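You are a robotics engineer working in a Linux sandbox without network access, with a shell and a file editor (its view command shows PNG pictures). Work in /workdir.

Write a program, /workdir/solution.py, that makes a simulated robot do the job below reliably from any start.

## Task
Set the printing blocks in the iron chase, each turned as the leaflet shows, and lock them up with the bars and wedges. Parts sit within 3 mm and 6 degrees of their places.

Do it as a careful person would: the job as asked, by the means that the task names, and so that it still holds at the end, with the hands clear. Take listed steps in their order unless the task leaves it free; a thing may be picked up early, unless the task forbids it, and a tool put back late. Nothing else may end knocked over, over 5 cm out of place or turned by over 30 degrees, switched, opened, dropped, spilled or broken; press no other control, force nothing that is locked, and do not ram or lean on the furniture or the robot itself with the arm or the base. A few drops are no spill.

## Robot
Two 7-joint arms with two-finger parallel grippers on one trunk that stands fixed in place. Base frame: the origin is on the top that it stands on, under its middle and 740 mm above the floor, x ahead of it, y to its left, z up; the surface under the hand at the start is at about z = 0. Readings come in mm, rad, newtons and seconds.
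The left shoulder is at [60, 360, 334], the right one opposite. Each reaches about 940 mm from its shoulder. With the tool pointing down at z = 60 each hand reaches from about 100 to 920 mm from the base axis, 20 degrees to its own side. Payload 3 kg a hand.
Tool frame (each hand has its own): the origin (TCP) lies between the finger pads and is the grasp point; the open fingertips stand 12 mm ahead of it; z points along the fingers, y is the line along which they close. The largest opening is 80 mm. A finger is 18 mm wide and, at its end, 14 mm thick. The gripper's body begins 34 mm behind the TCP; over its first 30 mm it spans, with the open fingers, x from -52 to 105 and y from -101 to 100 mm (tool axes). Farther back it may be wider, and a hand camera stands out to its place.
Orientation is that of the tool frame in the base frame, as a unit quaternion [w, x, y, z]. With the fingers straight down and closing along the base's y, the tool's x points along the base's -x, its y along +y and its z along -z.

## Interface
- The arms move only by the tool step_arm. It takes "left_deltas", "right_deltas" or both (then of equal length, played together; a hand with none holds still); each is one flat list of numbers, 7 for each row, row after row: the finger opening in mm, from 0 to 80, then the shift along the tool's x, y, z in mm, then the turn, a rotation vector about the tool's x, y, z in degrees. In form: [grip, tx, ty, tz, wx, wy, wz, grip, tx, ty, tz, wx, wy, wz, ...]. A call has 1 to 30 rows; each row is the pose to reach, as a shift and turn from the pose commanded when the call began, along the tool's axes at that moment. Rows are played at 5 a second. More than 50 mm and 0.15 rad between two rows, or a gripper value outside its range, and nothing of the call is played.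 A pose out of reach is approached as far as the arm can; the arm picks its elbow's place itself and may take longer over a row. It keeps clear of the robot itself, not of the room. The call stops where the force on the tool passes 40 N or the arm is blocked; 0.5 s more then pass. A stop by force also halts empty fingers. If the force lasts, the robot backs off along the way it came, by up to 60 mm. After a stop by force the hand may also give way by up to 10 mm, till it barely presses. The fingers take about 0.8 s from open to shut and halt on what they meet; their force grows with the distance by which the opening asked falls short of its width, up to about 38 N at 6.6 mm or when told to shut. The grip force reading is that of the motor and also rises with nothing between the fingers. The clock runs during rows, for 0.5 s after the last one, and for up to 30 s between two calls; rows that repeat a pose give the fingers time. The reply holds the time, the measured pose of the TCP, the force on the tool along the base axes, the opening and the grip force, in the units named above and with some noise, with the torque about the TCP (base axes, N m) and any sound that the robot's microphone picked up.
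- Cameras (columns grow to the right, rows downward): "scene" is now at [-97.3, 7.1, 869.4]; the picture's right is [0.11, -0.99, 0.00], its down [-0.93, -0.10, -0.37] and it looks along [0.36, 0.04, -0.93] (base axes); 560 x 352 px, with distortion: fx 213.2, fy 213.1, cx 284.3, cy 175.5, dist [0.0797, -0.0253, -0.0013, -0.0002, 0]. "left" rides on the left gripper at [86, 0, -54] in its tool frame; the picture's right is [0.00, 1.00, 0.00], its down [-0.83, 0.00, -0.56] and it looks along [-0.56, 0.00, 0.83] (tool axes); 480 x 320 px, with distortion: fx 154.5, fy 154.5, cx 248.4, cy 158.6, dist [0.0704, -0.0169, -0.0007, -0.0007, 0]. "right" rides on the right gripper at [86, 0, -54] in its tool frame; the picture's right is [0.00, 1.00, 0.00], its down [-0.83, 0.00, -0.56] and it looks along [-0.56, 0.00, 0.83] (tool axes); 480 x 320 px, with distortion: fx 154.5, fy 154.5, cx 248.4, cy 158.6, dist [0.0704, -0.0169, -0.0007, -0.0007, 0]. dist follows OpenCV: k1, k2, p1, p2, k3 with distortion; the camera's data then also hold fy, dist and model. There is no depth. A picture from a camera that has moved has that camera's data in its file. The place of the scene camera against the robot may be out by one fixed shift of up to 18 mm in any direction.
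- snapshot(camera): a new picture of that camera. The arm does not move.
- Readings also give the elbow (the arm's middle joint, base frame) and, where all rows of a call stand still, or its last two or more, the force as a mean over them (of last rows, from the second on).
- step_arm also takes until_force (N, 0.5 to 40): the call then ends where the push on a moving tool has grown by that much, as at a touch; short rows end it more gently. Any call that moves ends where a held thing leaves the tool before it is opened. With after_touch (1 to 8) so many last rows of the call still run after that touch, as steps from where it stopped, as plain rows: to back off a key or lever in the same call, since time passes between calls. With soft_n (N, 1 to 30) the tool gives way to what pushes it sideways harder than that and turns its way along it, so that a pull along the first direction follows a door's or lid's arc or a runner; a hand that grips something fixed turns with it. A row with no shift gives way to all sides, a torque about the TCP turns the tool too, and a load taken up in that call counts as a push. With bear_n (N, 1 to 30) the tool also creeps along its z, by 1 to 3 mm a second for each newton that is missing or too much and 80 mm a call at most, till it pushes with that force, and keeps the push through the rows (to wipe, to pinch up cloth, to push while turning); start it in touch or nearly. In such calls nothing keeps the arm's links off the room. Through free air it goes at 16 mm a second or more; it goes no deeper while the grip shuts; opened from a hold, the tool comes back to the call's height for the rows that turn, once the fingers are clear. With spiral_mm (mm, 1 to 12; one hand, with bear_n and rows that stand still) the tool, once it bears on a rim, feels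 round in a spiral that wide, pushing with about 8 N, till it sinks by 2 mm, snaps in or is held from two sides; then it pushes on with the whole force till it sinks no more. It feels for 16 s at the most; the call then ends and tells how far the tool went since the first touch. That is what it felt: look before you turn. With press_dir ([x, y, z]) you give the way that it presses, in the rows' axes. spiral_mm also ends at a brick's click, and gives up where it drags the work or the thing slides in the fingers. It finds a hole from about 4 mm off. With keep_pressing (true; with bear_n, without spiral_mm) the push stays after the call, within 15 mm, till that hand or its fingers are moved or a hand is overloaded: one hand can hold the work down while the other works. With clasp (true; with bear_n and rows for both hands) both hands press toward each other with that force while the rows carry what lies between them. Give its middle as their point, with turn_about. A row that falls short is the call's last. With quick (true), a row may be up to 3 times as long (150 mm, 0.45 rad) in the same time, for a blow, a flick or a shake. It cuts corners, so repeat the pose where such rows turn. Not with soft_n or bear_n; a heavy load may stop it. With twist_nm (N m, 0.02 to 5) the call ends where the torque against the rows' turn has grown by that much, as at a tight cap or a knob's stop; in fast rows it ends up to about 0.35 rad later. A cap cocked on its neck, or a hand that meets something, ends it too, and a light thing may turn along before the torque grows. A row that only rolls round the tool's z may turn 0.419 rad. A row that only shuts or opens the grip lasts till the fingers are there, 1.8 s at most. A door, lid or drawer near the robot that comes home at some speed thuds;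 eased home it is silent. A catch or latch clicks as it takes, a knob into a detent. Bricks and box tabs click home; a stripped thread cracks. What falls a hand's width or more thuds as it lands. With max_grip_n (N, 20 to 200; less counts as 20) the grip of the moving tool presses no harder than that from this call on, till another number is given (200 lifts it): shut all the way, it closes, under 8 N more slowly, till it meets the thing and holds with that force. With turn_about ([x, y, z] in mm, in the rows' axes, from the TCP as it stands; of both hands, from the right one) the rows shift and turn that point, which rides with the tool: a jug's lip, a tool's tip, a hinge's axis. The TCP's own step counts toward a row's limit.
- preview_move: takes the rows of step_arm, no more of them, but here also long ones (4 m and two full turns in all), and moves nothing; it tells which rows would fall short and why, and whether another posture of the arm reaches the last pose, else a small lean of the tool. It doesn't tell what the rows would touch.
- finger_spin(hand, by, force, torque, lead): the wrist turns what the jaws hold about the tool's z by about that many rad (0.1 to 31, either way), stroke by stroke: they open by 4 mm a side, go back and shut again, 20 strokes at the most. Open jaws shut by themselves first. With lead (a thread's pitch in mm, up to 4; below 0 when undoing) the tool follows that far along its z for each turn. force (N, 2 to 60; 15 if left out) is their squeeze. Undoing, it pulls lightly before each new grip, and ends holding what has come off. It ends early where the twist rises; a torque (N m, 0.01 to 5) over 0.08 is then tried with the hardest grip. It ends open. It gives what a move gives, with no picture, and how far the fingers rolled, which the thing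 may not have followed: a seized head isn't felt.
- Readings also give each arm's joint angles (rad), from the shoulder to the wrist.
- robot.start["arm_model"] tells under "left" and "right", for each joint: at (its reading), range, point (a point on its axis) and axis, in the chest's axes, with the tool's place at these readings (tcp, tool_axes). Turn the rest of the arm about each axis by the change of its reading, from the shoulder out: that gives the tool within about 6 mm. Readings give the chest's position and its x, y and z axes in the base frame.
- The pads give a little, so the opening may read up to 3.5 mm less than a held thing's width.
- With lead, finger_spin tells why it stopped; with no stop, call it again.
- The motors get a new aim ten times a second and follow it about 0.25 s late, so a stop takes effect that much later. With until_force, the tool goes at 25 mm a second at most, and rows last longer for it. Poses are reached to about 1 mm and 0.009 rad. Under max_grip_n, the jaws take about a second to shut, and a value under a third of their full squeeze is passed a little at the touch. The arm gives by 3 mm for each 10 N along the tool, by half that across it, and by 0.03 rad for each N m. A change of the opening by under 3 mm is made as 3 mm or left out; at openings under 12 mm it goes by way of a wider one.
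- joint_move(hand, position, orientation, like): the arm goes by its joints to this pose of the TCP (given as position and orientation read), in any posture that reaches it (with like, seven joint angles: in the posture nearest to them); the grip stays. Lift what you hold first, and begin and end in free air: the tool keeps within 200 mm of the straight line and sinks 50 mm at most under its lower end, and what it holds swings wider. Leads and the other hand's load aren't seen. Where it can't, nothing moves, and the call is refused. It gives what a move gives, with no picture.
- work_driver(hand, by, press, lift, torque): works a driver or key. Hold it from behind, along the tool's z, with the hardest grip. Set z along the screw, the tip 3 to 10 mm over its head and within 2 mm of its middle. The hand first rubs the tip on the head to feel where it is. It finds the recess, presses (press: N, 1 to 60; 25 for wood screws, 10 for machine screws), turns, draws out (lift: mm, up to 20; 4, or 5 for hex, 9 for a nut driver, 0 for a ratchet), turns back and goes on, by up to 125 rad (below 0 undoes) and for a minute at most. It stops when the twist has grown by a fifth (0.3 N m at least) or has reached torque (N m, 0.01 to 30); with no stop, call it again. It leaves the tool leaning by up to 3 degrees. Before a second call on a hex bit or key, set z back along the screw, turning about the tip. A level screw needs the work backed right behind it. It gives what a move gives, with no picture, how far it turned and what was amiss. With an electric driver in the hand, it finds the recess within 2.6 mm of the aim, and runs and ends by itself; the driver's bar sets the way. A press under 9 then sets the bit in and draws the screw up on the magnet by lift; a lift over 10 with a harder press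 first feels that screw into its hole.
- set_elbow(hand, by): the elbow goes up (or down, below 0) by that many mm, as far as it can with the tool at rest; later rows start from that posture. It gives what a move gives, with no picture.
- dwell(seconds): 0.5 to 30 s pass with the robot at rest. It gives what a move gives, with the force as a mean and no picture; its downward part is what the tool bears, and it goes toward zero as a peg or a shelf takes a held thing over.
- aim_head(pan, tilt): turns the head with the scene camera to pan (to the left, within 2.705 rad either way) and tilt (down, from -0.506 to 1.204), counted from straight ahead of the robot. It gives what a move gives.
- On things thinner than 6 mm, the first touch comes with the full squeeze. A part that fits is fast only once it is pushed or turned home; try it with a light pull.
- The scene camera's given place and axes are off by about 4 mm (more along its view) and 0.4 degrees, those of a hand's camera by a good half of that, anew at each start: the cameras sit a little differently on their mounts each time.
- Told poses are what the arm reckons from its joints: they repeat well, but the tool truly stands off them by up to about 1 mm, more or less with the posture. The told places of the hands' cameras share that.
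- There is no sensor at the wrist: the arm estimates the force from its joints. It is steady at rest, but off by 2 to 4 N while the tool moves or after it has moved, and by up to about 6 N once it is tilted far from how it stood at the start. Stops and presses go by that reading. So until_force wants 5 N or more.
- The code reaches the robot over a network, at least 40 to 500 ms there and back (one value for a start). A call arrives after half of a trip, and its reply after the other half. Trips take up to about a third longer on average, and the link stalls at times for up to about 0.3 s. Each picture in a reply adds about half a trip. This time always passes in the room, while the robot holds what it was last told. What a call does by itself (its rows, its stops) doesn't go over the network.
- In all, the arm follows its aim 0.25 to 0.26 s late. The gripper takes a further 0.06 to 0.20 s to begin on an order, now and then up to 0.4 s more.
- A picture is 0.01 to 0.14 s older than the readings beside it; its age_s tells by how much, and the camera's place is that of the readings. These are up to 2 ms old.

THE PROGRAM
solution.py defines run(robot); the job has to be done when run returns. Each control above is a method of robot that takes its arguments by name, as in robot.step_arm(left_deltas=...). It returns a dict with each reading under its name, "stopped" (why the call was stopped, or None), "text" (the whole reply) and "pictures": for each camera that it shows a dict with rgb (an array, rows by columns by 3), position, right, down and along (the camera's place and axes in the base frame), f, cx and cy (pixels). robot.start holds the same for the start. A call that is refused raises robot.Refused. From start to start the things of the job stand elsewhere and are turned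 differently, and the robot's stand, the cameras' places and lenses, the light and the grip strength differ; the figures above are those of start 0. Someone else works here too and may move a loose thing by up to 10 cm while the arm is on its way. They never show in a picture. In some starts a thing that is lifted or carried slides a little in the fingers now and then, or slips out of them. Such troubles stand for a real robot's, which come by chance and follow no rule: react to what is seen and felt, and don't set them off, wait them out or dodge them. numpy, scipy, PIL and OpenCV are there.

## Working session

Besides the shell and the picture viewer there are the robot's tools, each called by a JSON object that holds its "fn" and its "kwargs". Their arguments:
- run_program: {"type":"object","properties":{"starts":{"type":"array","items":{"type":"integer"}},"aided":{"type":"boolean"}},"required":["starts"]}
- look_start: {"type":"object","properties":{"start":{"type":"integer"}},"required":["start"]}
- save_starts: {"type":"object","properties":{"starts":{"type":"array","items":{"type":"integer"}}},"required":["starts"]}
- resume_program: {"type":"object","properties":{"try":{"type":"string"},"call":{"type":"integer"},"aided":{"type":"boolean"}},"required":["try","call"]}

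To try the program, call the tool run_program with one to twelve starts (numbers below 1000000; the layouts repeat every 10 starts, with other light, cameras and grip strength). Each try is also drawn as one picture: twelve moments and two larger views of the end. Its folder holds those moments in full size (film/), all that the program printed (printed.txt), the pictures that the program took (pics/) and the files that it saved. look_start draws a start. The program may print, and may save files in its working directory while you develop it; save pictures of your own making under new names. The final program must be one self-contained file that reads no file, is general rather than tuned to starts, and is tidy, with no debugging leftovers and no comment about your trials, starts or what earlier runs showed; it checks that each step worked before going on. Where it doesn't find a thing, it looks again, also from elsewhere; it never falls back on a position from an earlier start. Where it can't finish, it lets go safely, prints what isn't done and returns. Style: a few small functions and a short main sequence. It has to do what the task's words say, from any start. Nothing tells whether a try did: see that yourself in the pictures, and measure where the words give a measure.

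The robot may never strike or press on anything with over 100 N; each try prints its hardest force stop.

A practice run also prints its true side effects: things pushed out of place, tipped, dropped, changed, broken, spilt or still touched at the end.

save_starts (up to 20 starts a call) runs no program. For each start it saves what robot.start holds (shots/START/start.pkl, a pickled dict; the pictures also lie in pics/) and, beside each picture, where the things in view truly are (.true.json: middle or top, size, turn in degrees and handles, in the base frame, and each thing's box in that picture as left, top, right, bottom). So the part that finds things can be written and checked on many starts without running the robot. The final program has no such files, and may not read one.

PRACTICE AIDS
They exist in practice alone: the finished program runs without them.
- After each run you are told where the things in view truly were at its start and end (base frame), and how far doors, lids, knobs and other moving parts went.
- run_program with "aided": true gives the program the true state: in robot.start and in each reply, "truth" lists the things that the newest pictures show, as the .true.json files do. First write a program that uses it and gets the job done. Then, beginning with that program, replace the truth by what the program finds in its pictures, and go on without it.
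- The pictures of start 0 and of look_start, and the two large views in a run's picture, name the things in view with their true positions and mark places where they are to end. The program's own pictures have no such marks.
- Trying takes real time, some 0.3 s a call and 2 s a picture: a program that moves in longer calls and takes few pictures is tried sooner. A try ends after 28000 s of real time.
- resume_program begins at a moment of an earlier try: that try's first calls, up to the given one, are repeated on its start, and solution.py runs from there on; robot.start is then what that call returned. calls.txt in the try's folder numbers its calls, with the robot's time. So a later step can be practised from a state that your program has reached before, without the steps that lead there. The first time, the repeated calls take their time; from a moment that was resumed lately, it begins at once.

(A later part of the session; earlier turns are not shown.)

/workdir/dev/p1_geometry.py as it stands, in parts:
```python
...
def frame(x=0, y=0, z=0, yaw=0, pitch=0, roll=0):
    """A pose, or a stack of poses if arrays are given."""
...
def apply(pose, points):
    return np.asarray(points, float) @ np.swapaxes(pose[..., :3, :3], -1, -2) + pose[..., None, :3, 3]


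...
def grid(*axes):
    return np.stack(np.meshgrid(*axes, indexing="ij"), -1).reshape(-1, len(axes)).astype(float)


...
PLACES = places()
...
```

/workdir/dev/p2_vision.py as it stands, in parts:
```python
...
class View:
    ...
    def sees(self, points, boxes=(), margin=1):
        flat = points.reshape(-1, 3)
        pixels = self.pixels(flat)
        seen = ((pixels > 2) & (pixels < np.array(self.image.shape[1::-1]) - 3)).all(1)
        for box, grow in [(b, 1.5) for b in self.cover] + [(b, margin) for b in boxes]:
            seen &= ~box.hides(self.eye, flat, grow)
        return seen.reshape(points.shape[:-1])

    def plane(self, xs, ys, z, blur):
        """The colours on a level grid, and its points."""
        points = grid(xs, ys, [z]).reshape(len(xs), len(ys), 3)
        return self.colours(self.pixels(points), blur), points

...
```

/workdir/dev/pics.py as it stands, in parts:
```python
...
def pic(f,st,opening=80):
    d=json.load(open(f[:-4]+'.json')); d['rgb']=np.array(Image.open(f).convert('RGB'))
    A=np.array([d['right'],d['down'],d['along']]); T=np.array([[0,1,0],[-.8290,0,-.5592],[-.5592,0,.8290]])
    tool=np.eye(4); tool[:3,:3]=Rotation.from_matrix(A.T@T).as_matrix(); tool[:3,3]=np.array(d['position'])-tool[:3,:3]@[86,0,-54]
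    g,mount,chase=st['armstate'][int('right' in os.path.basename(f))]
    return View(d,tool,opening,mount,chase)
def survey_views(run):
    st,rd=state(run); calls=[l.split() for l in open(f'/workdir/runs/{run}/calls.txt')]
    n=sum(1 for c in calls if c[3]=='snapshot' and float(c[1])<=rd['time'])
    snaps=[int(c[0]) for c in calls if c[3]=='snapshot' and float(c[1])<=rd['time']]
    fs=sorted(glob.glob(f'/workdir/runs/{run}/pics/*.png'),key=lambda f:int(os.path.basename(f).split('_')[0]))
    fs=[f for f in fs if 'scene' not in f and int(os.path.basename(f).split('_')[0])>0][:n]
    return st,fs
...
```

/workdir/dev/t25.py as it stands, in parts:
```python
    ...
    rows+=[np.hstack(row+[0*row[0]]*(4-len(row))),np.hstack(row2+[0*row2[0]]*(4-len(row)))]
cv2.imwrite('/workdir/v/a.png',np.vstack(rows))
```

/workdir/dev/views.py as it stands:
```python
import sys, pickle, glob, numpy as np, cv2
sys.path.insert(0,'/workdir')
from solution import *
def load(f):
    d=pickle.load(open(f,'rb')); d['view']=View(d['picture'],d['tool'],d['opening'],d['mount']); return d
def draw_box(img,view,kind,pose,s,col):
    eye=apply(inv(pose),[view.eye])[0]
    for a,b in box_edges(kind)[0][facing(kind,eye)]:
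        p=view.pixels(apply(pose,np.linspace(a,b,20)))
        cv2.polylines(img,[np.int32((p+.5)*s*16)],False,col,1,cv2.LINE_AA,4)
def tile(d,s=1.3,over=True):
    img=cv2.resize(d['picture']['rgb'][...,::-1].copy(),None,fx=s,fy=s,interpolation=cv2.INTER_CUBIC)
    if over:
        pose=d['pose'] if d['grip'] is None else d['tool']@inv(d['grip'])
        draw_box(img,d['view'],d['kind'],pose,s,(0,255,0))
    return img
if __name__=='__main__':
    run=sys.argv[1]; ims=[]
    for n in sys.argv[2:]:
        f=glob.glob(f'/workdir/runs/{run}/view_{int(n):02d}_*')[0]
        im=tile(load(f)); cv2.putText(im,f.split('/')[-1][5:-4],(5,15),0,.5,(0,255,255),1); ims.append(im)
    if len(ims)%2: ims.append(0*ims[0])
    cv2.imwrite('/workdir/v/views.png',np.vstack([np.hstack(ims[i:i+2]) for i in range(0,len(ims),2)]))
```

{"fn": "run_program", "kwargs": {"starts": [26,28,29,31,35,37,40,43]}}

```text
start 26: the program ran to its end; ended at 1002 s after 542 calls; force stops 2, the hardest at 40 N; side effects: none; picture: runs/033_start26/film.png
truly, at the start (base frame, mm): green leaf block middle [448.0, 90.0, 14.0], turned -120.0 degrees; red petal block middle [165.0, -128.0, 14.0], turned -16.0 degrees; red petal block middle [105.0, 198.0, 14.0], turned -110.0 degrees; green leaf block middle [435.0, -6.0, 14.0], turned -2.0 degrees; purple ring block middle [210.0, -343.0, 14.0], turned -98.0 degrees; red petal block middle [192.0, 388.0, 14.0], turned 64.0 degrees; red petal block middle [38.0, -185.0, 14.0], turned -99.0 degrees; purple ring block middle [201.0, 264.0, 14.0], turned 148.0 degrees; blue wave block middle [151.0, 20.0, 14.0], turned 119.0 degrees; blue wave block middle [170.0, -248.0, 14.0], turned -55.0 degrees; blue wave block middle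 [366.0, -169.0, 14.0], turned 77.0 degrees; blue wave block middle [273.0, 356.0, 14.0], turned 155.0 degrees; short locking bar middle [448.0, -434.0, 7.0], turned -71.0 degrees; long locking bar middle [424.0, 278.0, 7.0], turned 60.0 degrees; brown wedge middle [402.0, -289.0, 13.0], turned -97.0 degrees; brown wedge middle [230.0, -164.0, 13.0], turned 159.0 degrees
truly, at the end (base frame, mm): green leaf block middle [371.0, -57.0, 20.0], turned 180.0 degrees; red petal block middle [371.0, 33.0, 20.0], turned -90.0 degrees; red petal block middle [371.0, -12.0, 20.0], turned 180.0 degrees; green leaf block middle [372.0, 78.0, 20.0], turned 0.0 degrees; purple ring block middle [326.0, -57.0, 20.0], turned -90.0 degrees; red petal block middle [326.0, -12.0, 20.0], turned 90.0 degrees; red petal block middle [326.0, 33.0, 20.0], turned 0.0 degrees; purple ring block middle [327.0, 78.0, 20.0], turned 90.0 degrees; blue wave block middle [281.0, 33.0, 20.0], turned -90.0 degrees; blue wave block middle [281.0, -12.0, 20.0], turned -90.0 degrees; blue wave block middle [282.0, 78.0, 20.0], turned -90.0 degrees; blue wave block middle [281.0, -57.0, 20.0], turned -90.0 degrees; short locking bar middle [326.0, -87.0, 13.0], turned 0.0 degrees; long locking bar middle [252.0, -10.0, 13.0], turned 90.0 degrees; brown wedge middle [228.0, -36.0, 19.0], turned -90.0 degrees; brown wedge middle [326.0, -109.0, 19.0], turned -180.0 degrees
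Trying again: a petal slipped out of the fingers.
Trying again: a wave slipped out of the fingers.
Trying again: a wave slipped out of the fingers.

start 28: the program ran to its end; ended at 1099 s after 583 calls; force stops 2, the hardest at 40 N; side effects: none; picture: runs/033_start28/film.png
truly, at the start (base frame, mm): green leaf block middle [312.0, 390.0, 14.0], turned 39.0 degrees; red petal block middle [303.0, -163.0, 14.0], turned -65.0 degrees; red petal block middle [150.0, 117.0, 14.0], turned 163.0 degrees; green leaf block middle [264.0, -286.0, 14.0], turned -48.0 degrees; purple ring block middle [164.0, -74.0, 14.0], turned -23.0 degrees; red petal block middle [441.0, -8.0, 14.0], turned 101.0 degrees; blue wave block middle [428.0, 380.0, 14.0], turned 83.0 degrees; blue wave block middle [437.0, -150.0, 14.0], turned 89.0 degrees; blue wave block middle [455.0, 94.0, 14.0], turned -106.0 degrees; blue wave block middle [463.0, 477.0, 14.0], turned 122.0 degrees; short locking bar middle [521.0, -235.0, 7.0], turned 174.0 degrees; long locking bar middle [374.0, 454.0, 7.0], turned -90.0 degrees; brown wedge middle [440.0, 239.0, 13.0], turned -7.0 degrees; brown wedge middle [63.0, -98.0, 13.0], turned 53.0 degrees; brown wedge middle [395.0, -218.0, 13.0], turned -138.0 degrees; pattern leaflet middle [620.0, 390.0, 133.0], turned -90.0 degrees
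truly, at the end (base frame, mm): green leaf block middle [371.0, 143.0, 20.0], turned 90.0 degrees; red petal block middle [371.0, 188.0, 20.0], turned -180.0 degrees; red petal block middle [326.0, 233.0, 20.0], turned 0.0 degrees; green leaf block middle [371.0, 278.0, 20.0], turned 90.0 degrees; purple ring block middle [326.0, 278.0, 20.0], turned 0.0 degrees; red petal block middle [326.0, 188.0, 20.0], turned 90.0 degrees; red petal block middle [371.0, 233.0, 20.0], turned -90.0 degrees; purple ring block middle [326.0, 143.0, 20.0], turned -180.0 degrees; blue wave block middle [281.0, 143.0, 20.0], turned -90.0 degrees; blue wave block middle [281.0, 233.0, 20.0], turned -90.0 degrees; blue wave block middle [281.0, 278.0, 20.0], turned -90.0 degrees; blue wave block middle [281.0, 188.0, 20.0], turned -90.0 degrees; short locking bar middle [326.0, 113.0, 13.0], turned 180.0 degrees; long locking bar middle [252.0, 190.0, 13.0], turned -90.0 degrees; brown wedge middle [230.0, 255.0, 19.0], turned 0.0 degrees; brown wedge middle [326.0, 91.0, 19.0], turned 0.0 degrees
Trying again: a leaf is not where it was.
Trying again: a ring slipped out of the fingers.
Trying again: a ring slipped out of the fingers.

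start 29: the program ran to its end; ended at 1123 s after 546 calls; force stops 0; side effects: none; picture: runs/033_start29/film.png
truly, at the start (base frame, mm): green leaf block middle [382.0, 424.0, 14.0], turned 148.0 degrees; red petal block middle [457.0, 230.0, 14.0], turned 106.0 degrees; green leaf block middle [380.0, -275.0, 14.0], turned 46.0 degrees; purple ring block middle [467.0, -161.0, 14.0], turned -179.0 degrees; red petal block middle [342.0, 665.0, 14.0], turned 171.0 degrees; red petal block middle [238.0, -90.0, 14.0], turned -6.0 degrees; purple ring block middle [464.0, 340.0, 14.0], turned 123.0 degrees; blue wave block middle [227.0, 371.0, 14.0], turned -139.0 degrees; blue wave block middle [253.0, 29.0, 14.0], turned 80.0 degrees; blue wave block middle [174.0, 63.0, 14.0], turned -73.0 degrees; short locking bar middle [400.0, -111.0, 7.0], turned -92.0 degrees; brown wedge middle [168.0, 244.0, 13.0], turned 24.0 degrees; brown wedge middle [326.0, -80.0, 13.0], turned -156.0 degrees; brown wedge middle [450.0, -229.0, 13.0], turned 73.0 degrees; layout card middle [619.0, -52.0, 115.0], turned -91.0 degrees; pattern leaflet middle [620.0, 390.0, 133.0], turned -90.0 degrees
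truly, at the end (base frame, mm): green leaf block middle [372.0, 142.0, 20.0], turned 90.0 degrees; red petal block middle [372.0, 232.0, 20.0], turned -90.0 degrees; red petal block middle [327.0, 187.0, 20.0], turned 90.0 degrees; green leaf block middle [372.0, 277.0, 20.0], turned 90.0 degrees; purple ring block middle [327.0, 277.0, 20.0], turned -180.0 degrees; red petal block middle [372.0, 187.0, 20.0], turned -180.0 degrees; red petal block middle [327.0, 232.0, 20.0], turned 0.0 degrees; purple ring block middle [327.0, 142.0, 20.0], turned 90.0 degrees; blue wave block middle [282.0, 187.0, 20.0], turned -90.0 degrees; blue wave block middle [282.0, 232.0, 20.0], turned -90.0 degrees; blue wave block middle [282.0, 277.0, 20.0], turned -90.0 degrees; blue wave block middle [282.0, 142.0, 20.0], turned -90.0 degrees; short locking bar middle [326.0, 113.0, 13.0], turned 0.0 degrees; long locking bar middle [252.0, 190.0, 13.0], turned -90.0 degrees; brown wedge middle [326.0, 89.0, 19.0], turned 0.0 degrees; brown wedge middle [229.0, 254.0, 19.0], turned -90.0 degrees
Trying again: the left arm finds no way.
Trying again: a wedge is not where it was.

start 31: the program ran to its end; ended at 902 s after 539 calls; force stops 0; side effects: none; picture: runs/033_start31/film.png
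truly, at the start (base frame, mm): green leaf block middle [175.0, 246.0, 14.0], turned 81.0 degrees; red petal block middle [260.0, -225.0, 14.0], turned -23.0 degrees; red petal block middle [290.0, 314.0, 14.0], turned 34.0 degrees; green leaf block middle [36.0, -212.0, 14.0], turned -45.0 degrees; purple ring block middle [148.0, -244.0, 14.0], turned -151.0 degrees; red petal block middle [340.0, -120.0, 14.0], turned 47.0 degrees; purple ring block middle [444.0, 252.0, 14.0], turned 59.0 degrees; blue wave block middle [305.0, 469.0, 14.0], turned 94.0 degrees; blue wave block middle [368.0, -320.0, 14.0], turned -106.0 degrees; blue wave block middle [462.0, 10.0, 14.0], turned 170.0 degrees; blue wave block middle [453.0, 115.0, 14.0], turned -89.0 degrees; short locking bar middle [473.0, -111.0, 7.0], turned 51.0 degrees; long locking bar middle [434.0, 443.0, 7.0], turned 85.0 degrees; brown wedge middle [111.0, -61.0, 13.0], turned 130.0 degrees; brown wedge middle [343.0, -241.0, 13.0], turned -63.0 degrees; brown wedge middle [93.0, 21.0, 13.0], turned 24.0 degrees
truly, at the end (base frame, mm): green leaf block middle [371.0, 43.0, 20.0], turned 0.0 degrees; red petal block middle [326.0, 133.0, 20.0], turned 0.0 degrees; red petal block middle [371.0, 133.0, 20.0], turned -90.0 degrees; green leaf block middle [371.0, 178.0, 20.0], turned 0.0 degrees; purple ring block middle [326.0, 43.0, 20.0], turned -180.0 degrees; red petal block middle [326.0, 88.0, 20.0], turned 90.0 degrees; red petal block middle [371.0, 88.0, 20.0], turned -180.0 degrees; purple ring block middle [326.0, 178.0, 20.0], turned 90.0 degrees; blue wave block middle [281.0, 43.0, 20.0], turned -90.0 degrees; blue wave block middle [281.0, 88.0, 20.0], turned -90.0 degrees;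 blue wave block middle [281.0, 133.0, 20.0], turned -90.0 degrees; blue wave block middle [281.0, 178.0, 20.0], turned -90.0 degrees; short locking bar middle [326.0, 13.0, 13.0], turned 0.0 degrees; long locking bar middle [252.0, 90.0, 13.0], turned -90.0 degrees; brown wedge middle [229.0, 155.0, 19.0], turned -180.0 degrees; brown wedge middle [229.0, 64.0, 19.0], turned -90.0 degrees

start 35: the program ran to its end; ended at 1029 s after 506 calls; force stops 1, the hardest at 40 N; side effects: none; picture: runs/033_start35/film.png
truly, at the start (base frame, mm): green leaf block middle [161.0, 81.0, 14.0], turned -95.0 degrees; red petal block middle [300.0, -409.0, 14.0], turned 180.0 degrees; red petal block middle [194.0, 248.0, 14.0], turned 173.0 degrees; green leaf block middle [444.0, -224.0, 14.0], turned -5.0 degrees; purple ring block middle [228.0, -264.0, 14.0], turned 88.0 degrees; red petal block middle [442.0, -106.0, 14.0], turned 116.0 degrees; red petal block middle [458.0, -550.0, 14.0], turned 88.0 degrees; purple ring block middle [319.0, 78.0, 14.0], turned -19.0 degrees; blue wave block middle [359.0, 367.0, 14.0], turned -19.0 degrees; blue wave block middle [205.0, -531.0, 14.0], turned 81.0 degrees; blue wave block middle [70.0, -142.0, 14.0], turned -172.0 degrees; blue wave block middle [239.0, 116.0, 14.0], turned 52.0 degrees; short locking bar middle [362.0, -302.0, 7.0], turned 115.0 degrees; long locking bar middle [455.0, 54.0, 7.0], turned -93.0 degrees; brown wedge middle [417.0, -465.0, 13.0], turned -20.0 degrees; brown wedge middle [96.0, -205.0, 13.0], turned 5.0 degrees
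truly, at the end (base frame, mm): green leaf block middle [372.0, -157.0, 20.0], turned -180.0 degrees; red petal block middle [327.0, -112.0, 20.0], turned 90.0 degrees; red petal block middle [327.0, -67.0, 20.0], turned 0.0 degrees; green leaf block middle [372.0, -22.0, 20.0], turned 90.0 degrees; purple ring block middle [327.0, -157.0, 20.0], turned 90.0 degrees; red petal block middle [372.0, -112.0, 20.0], turned -180.0 degrees; red petal block middle [372.0, -67.0, 20.0], turned -90.0 degrees; purple ring block middle [327.0, -22.0, 20.0], turned 0.0 degrees; blue wave block middle [282.0, -67.0, 20.0], turned -90.0 degrees; blue wave block middle [282.0, -157.0, 20.0], turned -90.0 degrees; blue wave block middle [281.0, -112.0, 20.0], turned -90.0 degrees; blue wave block middle [282.0, -22.0, 20.0], turned -90.0 degrees; short locking bar middle [326.0, -187.0, 13.0], turned -180.0 degrees; long locking bar middle [252.0, -110.0, 13.0], turned 90.0 degrees; brown wedge middle [228.0, -46.0, 19.0], turned 90.0 degrees; brown wedge middle [230.0, -135.0, 19.0], turned -90.0 degrees
Trying again: a leaf slipped out of the fingers.

start 37: the program ran to its end; ended at 1057 s after 554 calls; force stops 1, the hardest at 40 N; side effects: none; picture: runs/033_start37/film.png
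truly, at the start (base frame, mm): green leaf block middle [164.0, 189.0, 14.0], turned -35.0 degrees; red petal block middle [239.0, -361.0, 14.0], turned -29.0 degrees; red petal block middle [134.0, 21.0, 14.0], turned 132.0 degrees; green leaf block middle [341.0, -256.0, 14.0], turned 96.0 degrees; purple ring block middle [201.0, -262.0, 14.0], turned 70.0 degrees; red petal block middle [438.0, 95.0, 14.0], turned -174.0 degrees; red petal block middle [104.0, -66.0, 14.0], turned 70.0 degrees; purple ring block middle [325.0, 159.0, 14.0], turned -63.0 degrees; blue wave block middle [408.0, 191.0, 14.0], turned -77.0 degrees; blue wave block middle [262.0, -433.0, 14.0], turned 180.0 degrees; blue wave block middle [200.0, -170.0, 14.0], turned -84.0 degrees; blue wave block middle [216.0, 329.0, 14.0], turned -153.0 degrees; short locking bar middle [497.0, 31.0, 7.0], turned -87.0 degrees; long locking bar middle [270.0, 405.0, 7.0], turned -172.0 degrees; brown wedge middle [515.0, -442.0, 13.0], turned 51.0 degrees; brown wedge middle [438.0, -170.0, 13.0], turned 19.0 degrees
truly, at the end (base frame, mm): green leaf block middle [371.0, 78.0, 20.0], turned -90.0 degrees; red petal block middle [372.0, -12.0, 20.0], turned -180.0 degrees; red petal block middle [327.0, -12.0, 20.0], turned 90.0 degrees; green leaf block middle [372.0, -57.0, 20.0], turned 90.0 degrees; purple ring block middle [327.0, -57.0, 20.0], turned 90.0 degrees; red petal block middle [371.0, 33.0, 20.0], turned -90.0 degrees; red petal block middle [326.0, 33.0, 20.0], turned 0.0 degrees; purple ring block middle [326.0, 78.0, 20.0], turned -90.0 degrees; blue wave block middle [281.0, 78.0, 20.0], turned -90.0 degrees; blue wave block middle [282.0, -57.0, 20.0], turned -90.0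 degrees; blue wave block middle [281.0, 33.0, 20.0], turned -90.0 degrees; blue wave block middle [282.0, -12.0, 20.0], turned -90.0 degrees; short locking bar middle [326.0, -87.0, 13.0], turned 180.0 degrees; long locking bar middle [252.0, -10.0, 13.0], turned -90.0 degrees; brown wedge middle [229.0, 55.0, 19.0], turned 179.0 degrees; brown wedge middle [326.0, -109.0, 19.0], turned 0.0 degrees

start 40: the program ran to its end; ended at 934 s after 532 calls; force stops 1, the hardest at 40 N; side effects: none; picture: runs/033_start40/film.png
truly, at the start (base frame, mm): green leaf block middle [407.0, 393.0, 14.0], turned -132.0 degrees; red petal block middle [497.0, -308.0, 14.0], turned -100.0 degrees; red petal block middle [24.0, 199.0, 14.0], turned -13.0 degrees; green leaf block middle [120.0, -73.0, 14.0], turned 20.0 degrees; purple ring block middle [203.0, -173.0, 14.0], turned 117.0 degrees; red petal block middle [103.0, 154.0, 14.0], turned 142.0 degrees; red petal block middle [251.0, -264.0, 14.0], turned -37.0 degrees; blue wave block middle [336.0, 561.0, 14.0], turned -88.0 degrees; blue wave block middle [453.0, -142.0, 14.0], turned 13.0 degrees; blue wave block middle [232.0, -57.0, 14.0], turned 17.0 degrees; blue wave block middle [218.0, 369.0, 14.0], turned -4.0 degrees; short locking bar middle [303.0, -157.0, 7.0], turned -133.0 degrees; long locking bar middle [355.0, 470.0, 7.0], turned 174.0 degrees; brown wedge middle [403.0, 298.0, 13.0], turned 17.0 degrees; brown wedge middle [457.0, 105.0, 13.0], turned 99.0 degrees; brown wedge middle [128.0, -259.0, 13.0], turned -157.0 degrees
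truly, at the end (base frame, mm): green leaf block middle [371.0, 228.0, 20.0], turned -180.0 degrees; red petal block middle [371.0, 183.0, 20.0], turned -90.0 degrees; red petal block middle [326.0, 138.0, 20.0], turned 90.0 degrees; green leaf block middle [371.0, 93.0, 20.0], turned 0.0 degrees; purple ring block middle [326.0, 93.0, 20.0], turned -180.0 degrees; red petal block middle [326.0, 183.0, 20.0], turned 0.0 degrees; red petal block middle [371.0, 138.0, 20.0], turned -180.0 degrees; purple ring block middle [326.0, 228.0, 20.0], turned -90.0 degrees; blue wave block middle [281.0, 138.0, 20.0], turned -90.0 degrees; blue wave block middle [281.0, 228.0, 20.0], turned -90.0 degrees; blue wave block middle [281.0, 183.0, 20.0], turned -90.0 degrees; blue wave block middle [281.0, 93.0, 20.0], turned -90.0 degrees; short locking bar middle [326.0, 63.0, 13.0], turned -180.0 degrees; long locking bar middle [252.0, 140.0, 13.0], turned -90.0 degrees; brown wedge middle [228.0, 114.0, 19.0], turned 90.0 degrees; brown wedge middle [229.0, 204.0, 19.0], turned 90.0 degrees
Trying again: a petal is not where it was.

start 43: the program ran to its end; ended at 1145 s after 563 calls; force stops 0; side effects: none; picture: runs/033_start43/film.png
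truly, at the start (base frame, mm): green leaf block middle [283.0, 482.0, 14.0], turned 97.0 degrees; red petal block middle [273.0, -55.0, 14.0], turned 124.0 degrees; red petal block middle [276.0, 588.0, 14.0], turned 113.0 degrees; green leaf block middle [132.0, 245.0, 14.0], turned 92.0 degrees; purple ring block middle [9.0, -161.0, 14.0], turned -62.0 degrees; red petal block middle [136.0, 43.0, 14.0], turned 152.0 degrees; purple ring block middle [379.0, 416.0, 14.0], turned 90.0 degrees; blue wave block middle [379.0, 493.0, 14.0], turned 41.0 degrees; blue wave block middle [262.0, -141.0, 14.0], turned -4.0 degrees; blue wave block middle [193.0, -34.0, 14.0], turned 76.0 degrees; blue wave block middle [377.0, 572.0, 14.0], turned 31.0 degrees; short locking bar middle [409.0, -79.0, 7.0], turned 90.0 degrees; long locking bar middle [442.0, 228.0, 7.0], turned 81.0 degrees; brown wedge middle [323.0, 18.0, 13.0], turned -103.0 degrees; brown wedge middle [121.0, -131.0, 13.0], turned 12.0 degrees; brown wedge middle [452.0, 46.0, 13.0], turned -108.0 degrees
truly, at the end (base frame, mm): green leaf block middle [371.0, 278.0, 20.0], turned 0.0 degrees; red petal block middle [371.0, 233.0, 20.0], turned -90.0 degrees; red petal block middle [371.0, 188.0, 20.0], turned -180.0 degrees; green leaf block middle [371.0, 143.0, 20.0], turned -180.0 degrees; purple ring block middle [326.0, 143.0, 20.0], turned -90.0 degrees; red petal block middle [326.0, 233.0, 20.0], turned 0.0 degrees; red petal block middle [326.0, 188.0, 20.0], turned 90.0 degrees; purple ring block middle [326.0, 278.0, 20.0], turned 90.0 degrees; blue wave block middle [281.0, 143.0, 20.0], turned -90.0 degrees; blue wave block middle [281.0, 233.0, 20.0], turned -90.0 degrees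; blue wave block middle [281.0, 278.0, 20.0], turned -90.0 degrees; blue wave block middle [281.0, 188.0, 20.0], turned -90.0 degrees; short locking bar middle [326.0, 113.0, 13.0], turned -180.0 degrees; long locking bar middle [252.0, 190.0, 13.0], turned 90.0 degrees; brown wedge middle [228.0, 164.0, 19.0], turned 0.0 degrees; brown wedge middle [326.0, 91.0, 19.0], turned -180.0 degrees
Trying again: a ring is not where it was.
```

```bash
cd /workdir/dev; cat > ends.py <<'E'
from pics import *
# top-down rectified picture of the chase from the try's last hand pictures, with the places drawn in
CY={0:139.5,1:89.5,2:-10,3:190,4:189.5,5:-110,6:-10,7:-10,8:189.5,9:190}
tiles=[]
for run in sys.argv[1:]:
    run=os.path.basename(run); s=int(run.split('start')[1]); ch=frame(306,CY[s%10]); st={'armstate':[(0,np.eye(4),ch)]*2}
    calls=[l.split() for l in open(f'/workdir/runs/{run}/calls.txt')]
    fs=sorted((f for f in glob.glob(f'/workdir/runs/{run}/pics/*.png') if 'scene' not in f),key=lambda f:int(os.path.basename(f).split('_')[0]))[-3:]
    W=[p for p in PLACES if p.kind=='wedge']; pts=np.vstack([apply(ch@p.pose,grid([-1,1],[-1,1],[1])*p.half) for p in W])
    v=max((pic(f,st,0) for f in fs),key=lambda v:v.sees(pts).sum()+.001*v.eye[2])
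    xs,ys=np.arange(120,-120,-.75),np.arange(140,-140,-.75)
    im=np.ascontiguousarray(v.plane(xs+306,ys+ch[1,3],32,.3)[0].clip(0,255)[...,::-1]); im=np.uint8(255*(im/255)**.8)
    for p in W: cv2.polylines(im,[np.int32([[(140-y)/.75,(120-x)/.75] for x,y,_ in apply(p.pose,np.array([[1,1,1],[1,-1,1],[-1,-1,1],[-1,1,1]])*p.half)])],True,(0,255,0),1)
    cv2.putText(im,run,(4,14),0,.5,(0,255,255),1); tiles.append(im)
tiles+=[0*tiles[0]]*(-len(tiles)%4)
cv2.imwrite('/workdir/v/a.png',np.vstack([np.hstack(tiles[i:i+4]) for i in range(0,len(tiles),4)]))
E
python ends.py ../runs/033_*; cd ..; grep -h -B1 -A1 '!!' runs/033_*/log.txt | grep -v "^--" | cut -c1-90 | head -24; grep -H "closely" runs/033_*/log.txt | cut -c10-130
```

```text
  bear [ 0.4  0.3 -0.2 -0.   0.2  0.1] None [ 0.3 -3.3  8.6]
   !! 529.6 stopped in row 12 (right hand): the force on the tool passed its limit at 40 N
  draw [-0.9 -1.2 -0.4  0.2  0.  -0.1] stopped in row 1 [0.8 0.9 0.7]
  bear [-0.1  0.4 -0.2  0.   0.   0.2] None [-1.9 -2.3  9.1]
   !! 777.6 stopped in row 12 (right hand): the force on the tool passed its limit at 40 N
  draw [ 1.2  1.1 -0.1 -0.   0.  -0.3] stopped in row 1 [ 1.6 -0.1  1.1]
  bear [-0.   0.1  0.  -0.   0.2 -0.2] None [-1.5  2.2  5. ]
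   !! 203.8 stopped in row 13 (left hand): the force on the tool passed its limit at 40 N 
  draw [-0.8  1.4 -0.3  0.  -0.3 -0. ] stopped in row 1 [ 0.7  1.2 -0.9]
  bear [ 0.2  0.7  0.  -0.1 -0.   0.1] None [-1.2  2.   9.4]
   !! 553.3 stopped in row 13 (left hand): the force on the tool passed its limit at 40 N 
  draw [-1.7  1.6 -0.2 -0.1 -0.1 -0. ] stopped in row 1 [1.4 0.1 0.3]
  bear [ 0.   0.3 -0.6  0.1 -0.1  0.3] None [-0.8 -2.4  8.9]
   !! 556.7 stopped in row 13 (right hand): the force on the tool passed its limit at 40 N
  draw [ 0.1  1.2 -0.8 -0.1 -0.1  0.2] stopped in row 1 [-0.2 -0.4 -0.5]
  off [-0.1 18.8 -0.3]
   !! 912.3 stopped in row 5 (right hand): the force on the tool passed its limit at 40 N 
  bear [ 0.2  0.4 -0.4 -0.1 -0.3  0.1] None [0.8 0.1 4.5]
  draw [-2.   2.6 -0.7 -0.3  0.   0.5] None [-7.8 -4.6 11.2]
   !! 201.5 stopped in row 2 (left hand): the force on the tool passed its limit at 40 N (
  look petal [0. 0. 0.] rating 0.00
start26/log.txt:  closely petal 4 [236.6 270.5] -> [234.9 277.8  14. ] tilt 0 rating 1.38 t 386.5
start26/log.txt:  closely wave 4 [281.3 139. ] -> [274.1 155.6  14. ] tilt 0 rating 1.25 t 580.2
start26/log.txt:  closely wave 4 [273.7 -30.8] -> [276.3 -39.6  20. ] tilt 0 rating 1.35 t 700.0
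start28/log.txt:  closely leaf 4 [310.2 389.4] -> [302.6 477.1  14. ] tilt 0 rating 1.31 t 242.4
start28/log.txt:  closely ring 4 [268.6 438.8] -> [243.6 440.2  14. ] tilt 0 rating 1.36 t 374.0
start28/log.txt:  closely ring 4 [201.7 -21.9] -> [201.1 -19.6  14. ] tilt 0 rating 1.39 t 436.2
start29/log.txt:  closely wedge 4 [133.3 223.4] -> [119.6 226.4  12.5] tilt 0 rating 1.58 t 1032.0
start35/log.txt:  closely leaf 4 [ 445.1 -223.7] -> [ 478.3 -226.2   14. ] tilt 0 rating 1.25 t 138.1
start40/log.txt:  closely petal 4 [371.9 136. ] -> [371.8 135.6  20. ] tilt 0 rating 1.39 t 222.9
start43/log.txt:  closely ring 4 [379.2 416.3] -> [355.2 354.6  14. ] tilt 0 rating 1.18 t 375.7
```

View /workdir/v/a.png

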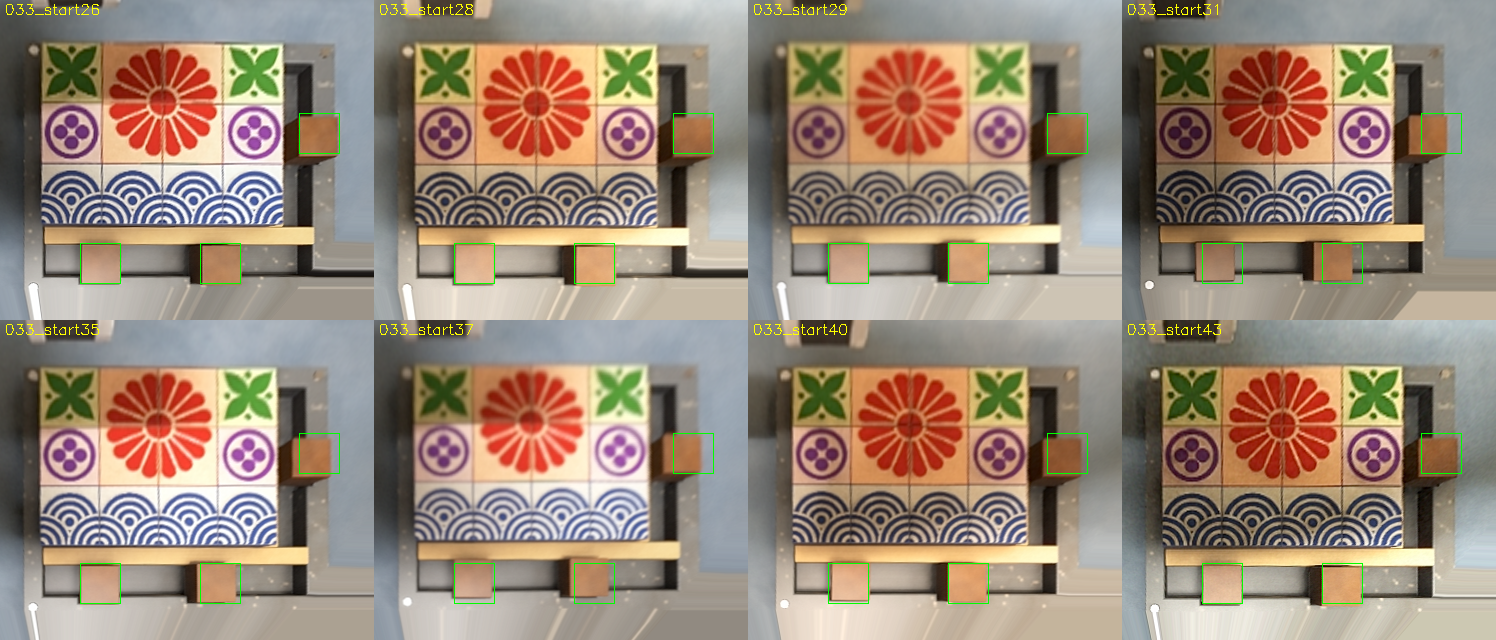

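```bash
cd /workdir; grep -B9 -A8 '!! 201.5' runs/033_start40/log.txt | cut -c1-150; awk '$2>192 && $2<205' runs/033_start40/calls.txt; grep -B12 -A3 "Trying again: a wedge" runs/033_start29/log.txt | cut -c1-150
```

```text
Carry left petal [ 251.  -264.1] -> [365.7 118.1  20. ] tilt 0 0 roll 0 t 162.4
  look petal [-0.1  0.1 -0. ] rating 1.42
  lower [-0.6  0.1 -0.4 -0.1 -0.1  0.2] None
  grip 44.4 25.1
  lower [-0.9  0.4 -0.7 -0.3  0.   0.1] None
  look petal [-0.6  1.  -0.4] rating 1.42
  off [-19.1   7.   -0.4]
  bear [-0.1 -0.  -0.8 -0.2  0.1 -0.1] None [-0.8  2.2  9.6]
  draw [-2.   2.6 -0.7 -0.3  0.   0.5] None [-7.8 -4.6 11.2]
   !! 201.5 stopped in row 2 (left hand): the force on the tool passed its limit at 40 N (the readings are from after the 
  look petal [0. 0. 0.] rating 0.00
  look petal [0. 0. 0.] rating 0.00
Trying again: a petal is not where it was.
  look wedge [ 0.2 -0.5  0.2] rating 1.77
  closely petal 4 [371.9 136. ] -> [371.8 135.6  20. ] tilt 0 rating 1.39 t 222.9
  look petal [ 0.2  0.1 -0.2] rating 1.44
  off [-0.8  0.  -0.2]
Carry left leaf [119.6 -74. ] -> [ 270.  -281.6   14. ] tilt 15 15 roll 0 t 228.3
99 192.2 s snapshot
100 193.2 s step_arm
101 195.7 s step_arm
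102 197.4 s step_arm
103 200.6 s step_arm
104 201.5 s step_arm
105 201.7 s snapshot
Carry right wedge [ 451.1 -229.7] -> [229.1 163.2  18.5] tilt 0 0 roll 0 t 947.6
  look wedge [ 0.2 -1.2  0.7] rating 1.66
  lower [ 0.2 -0.6 -0.  -0.2 -0.3 -0.3] None
  grip 29.2 26.1
  lower [ 0.1 -0.5 -0.6  0.3  0.3  0.4] None
  bear [ 0.3 -0.5 -0.1  0.1  0.   0. ] None [-3.2 -4.6 19.2]
Drag right wedge [167.3 243.9] -> [132.7 223.9  12.5] tilt 30 30 roll 0 t 983.6
  look wedge [-0.7 -0.4  1. ] rating 1.48
  lower [-0.5  0.3 -0.2 -0.1 -0.1 -0. ] None
  pinch 28.8 25.5
  look wedge [  6.8  10.4 -21.7] rating 0.96
  look wedge [8.1 6.  3.1] rating 0.70
Trying again: a wedge is not where it was.
  closely wedge 4 [133.3 223.4] -> [119.6 226.4  12.5] tilt 0 rating 1.58 t 1032.0
Carry right wedge [119.6 226.4] -> [130.  153.9  12.5] tilt 15 15 roll 0 t 1032.0
  look wedge [-0.8 -0.   0.4] rating 1.92
```

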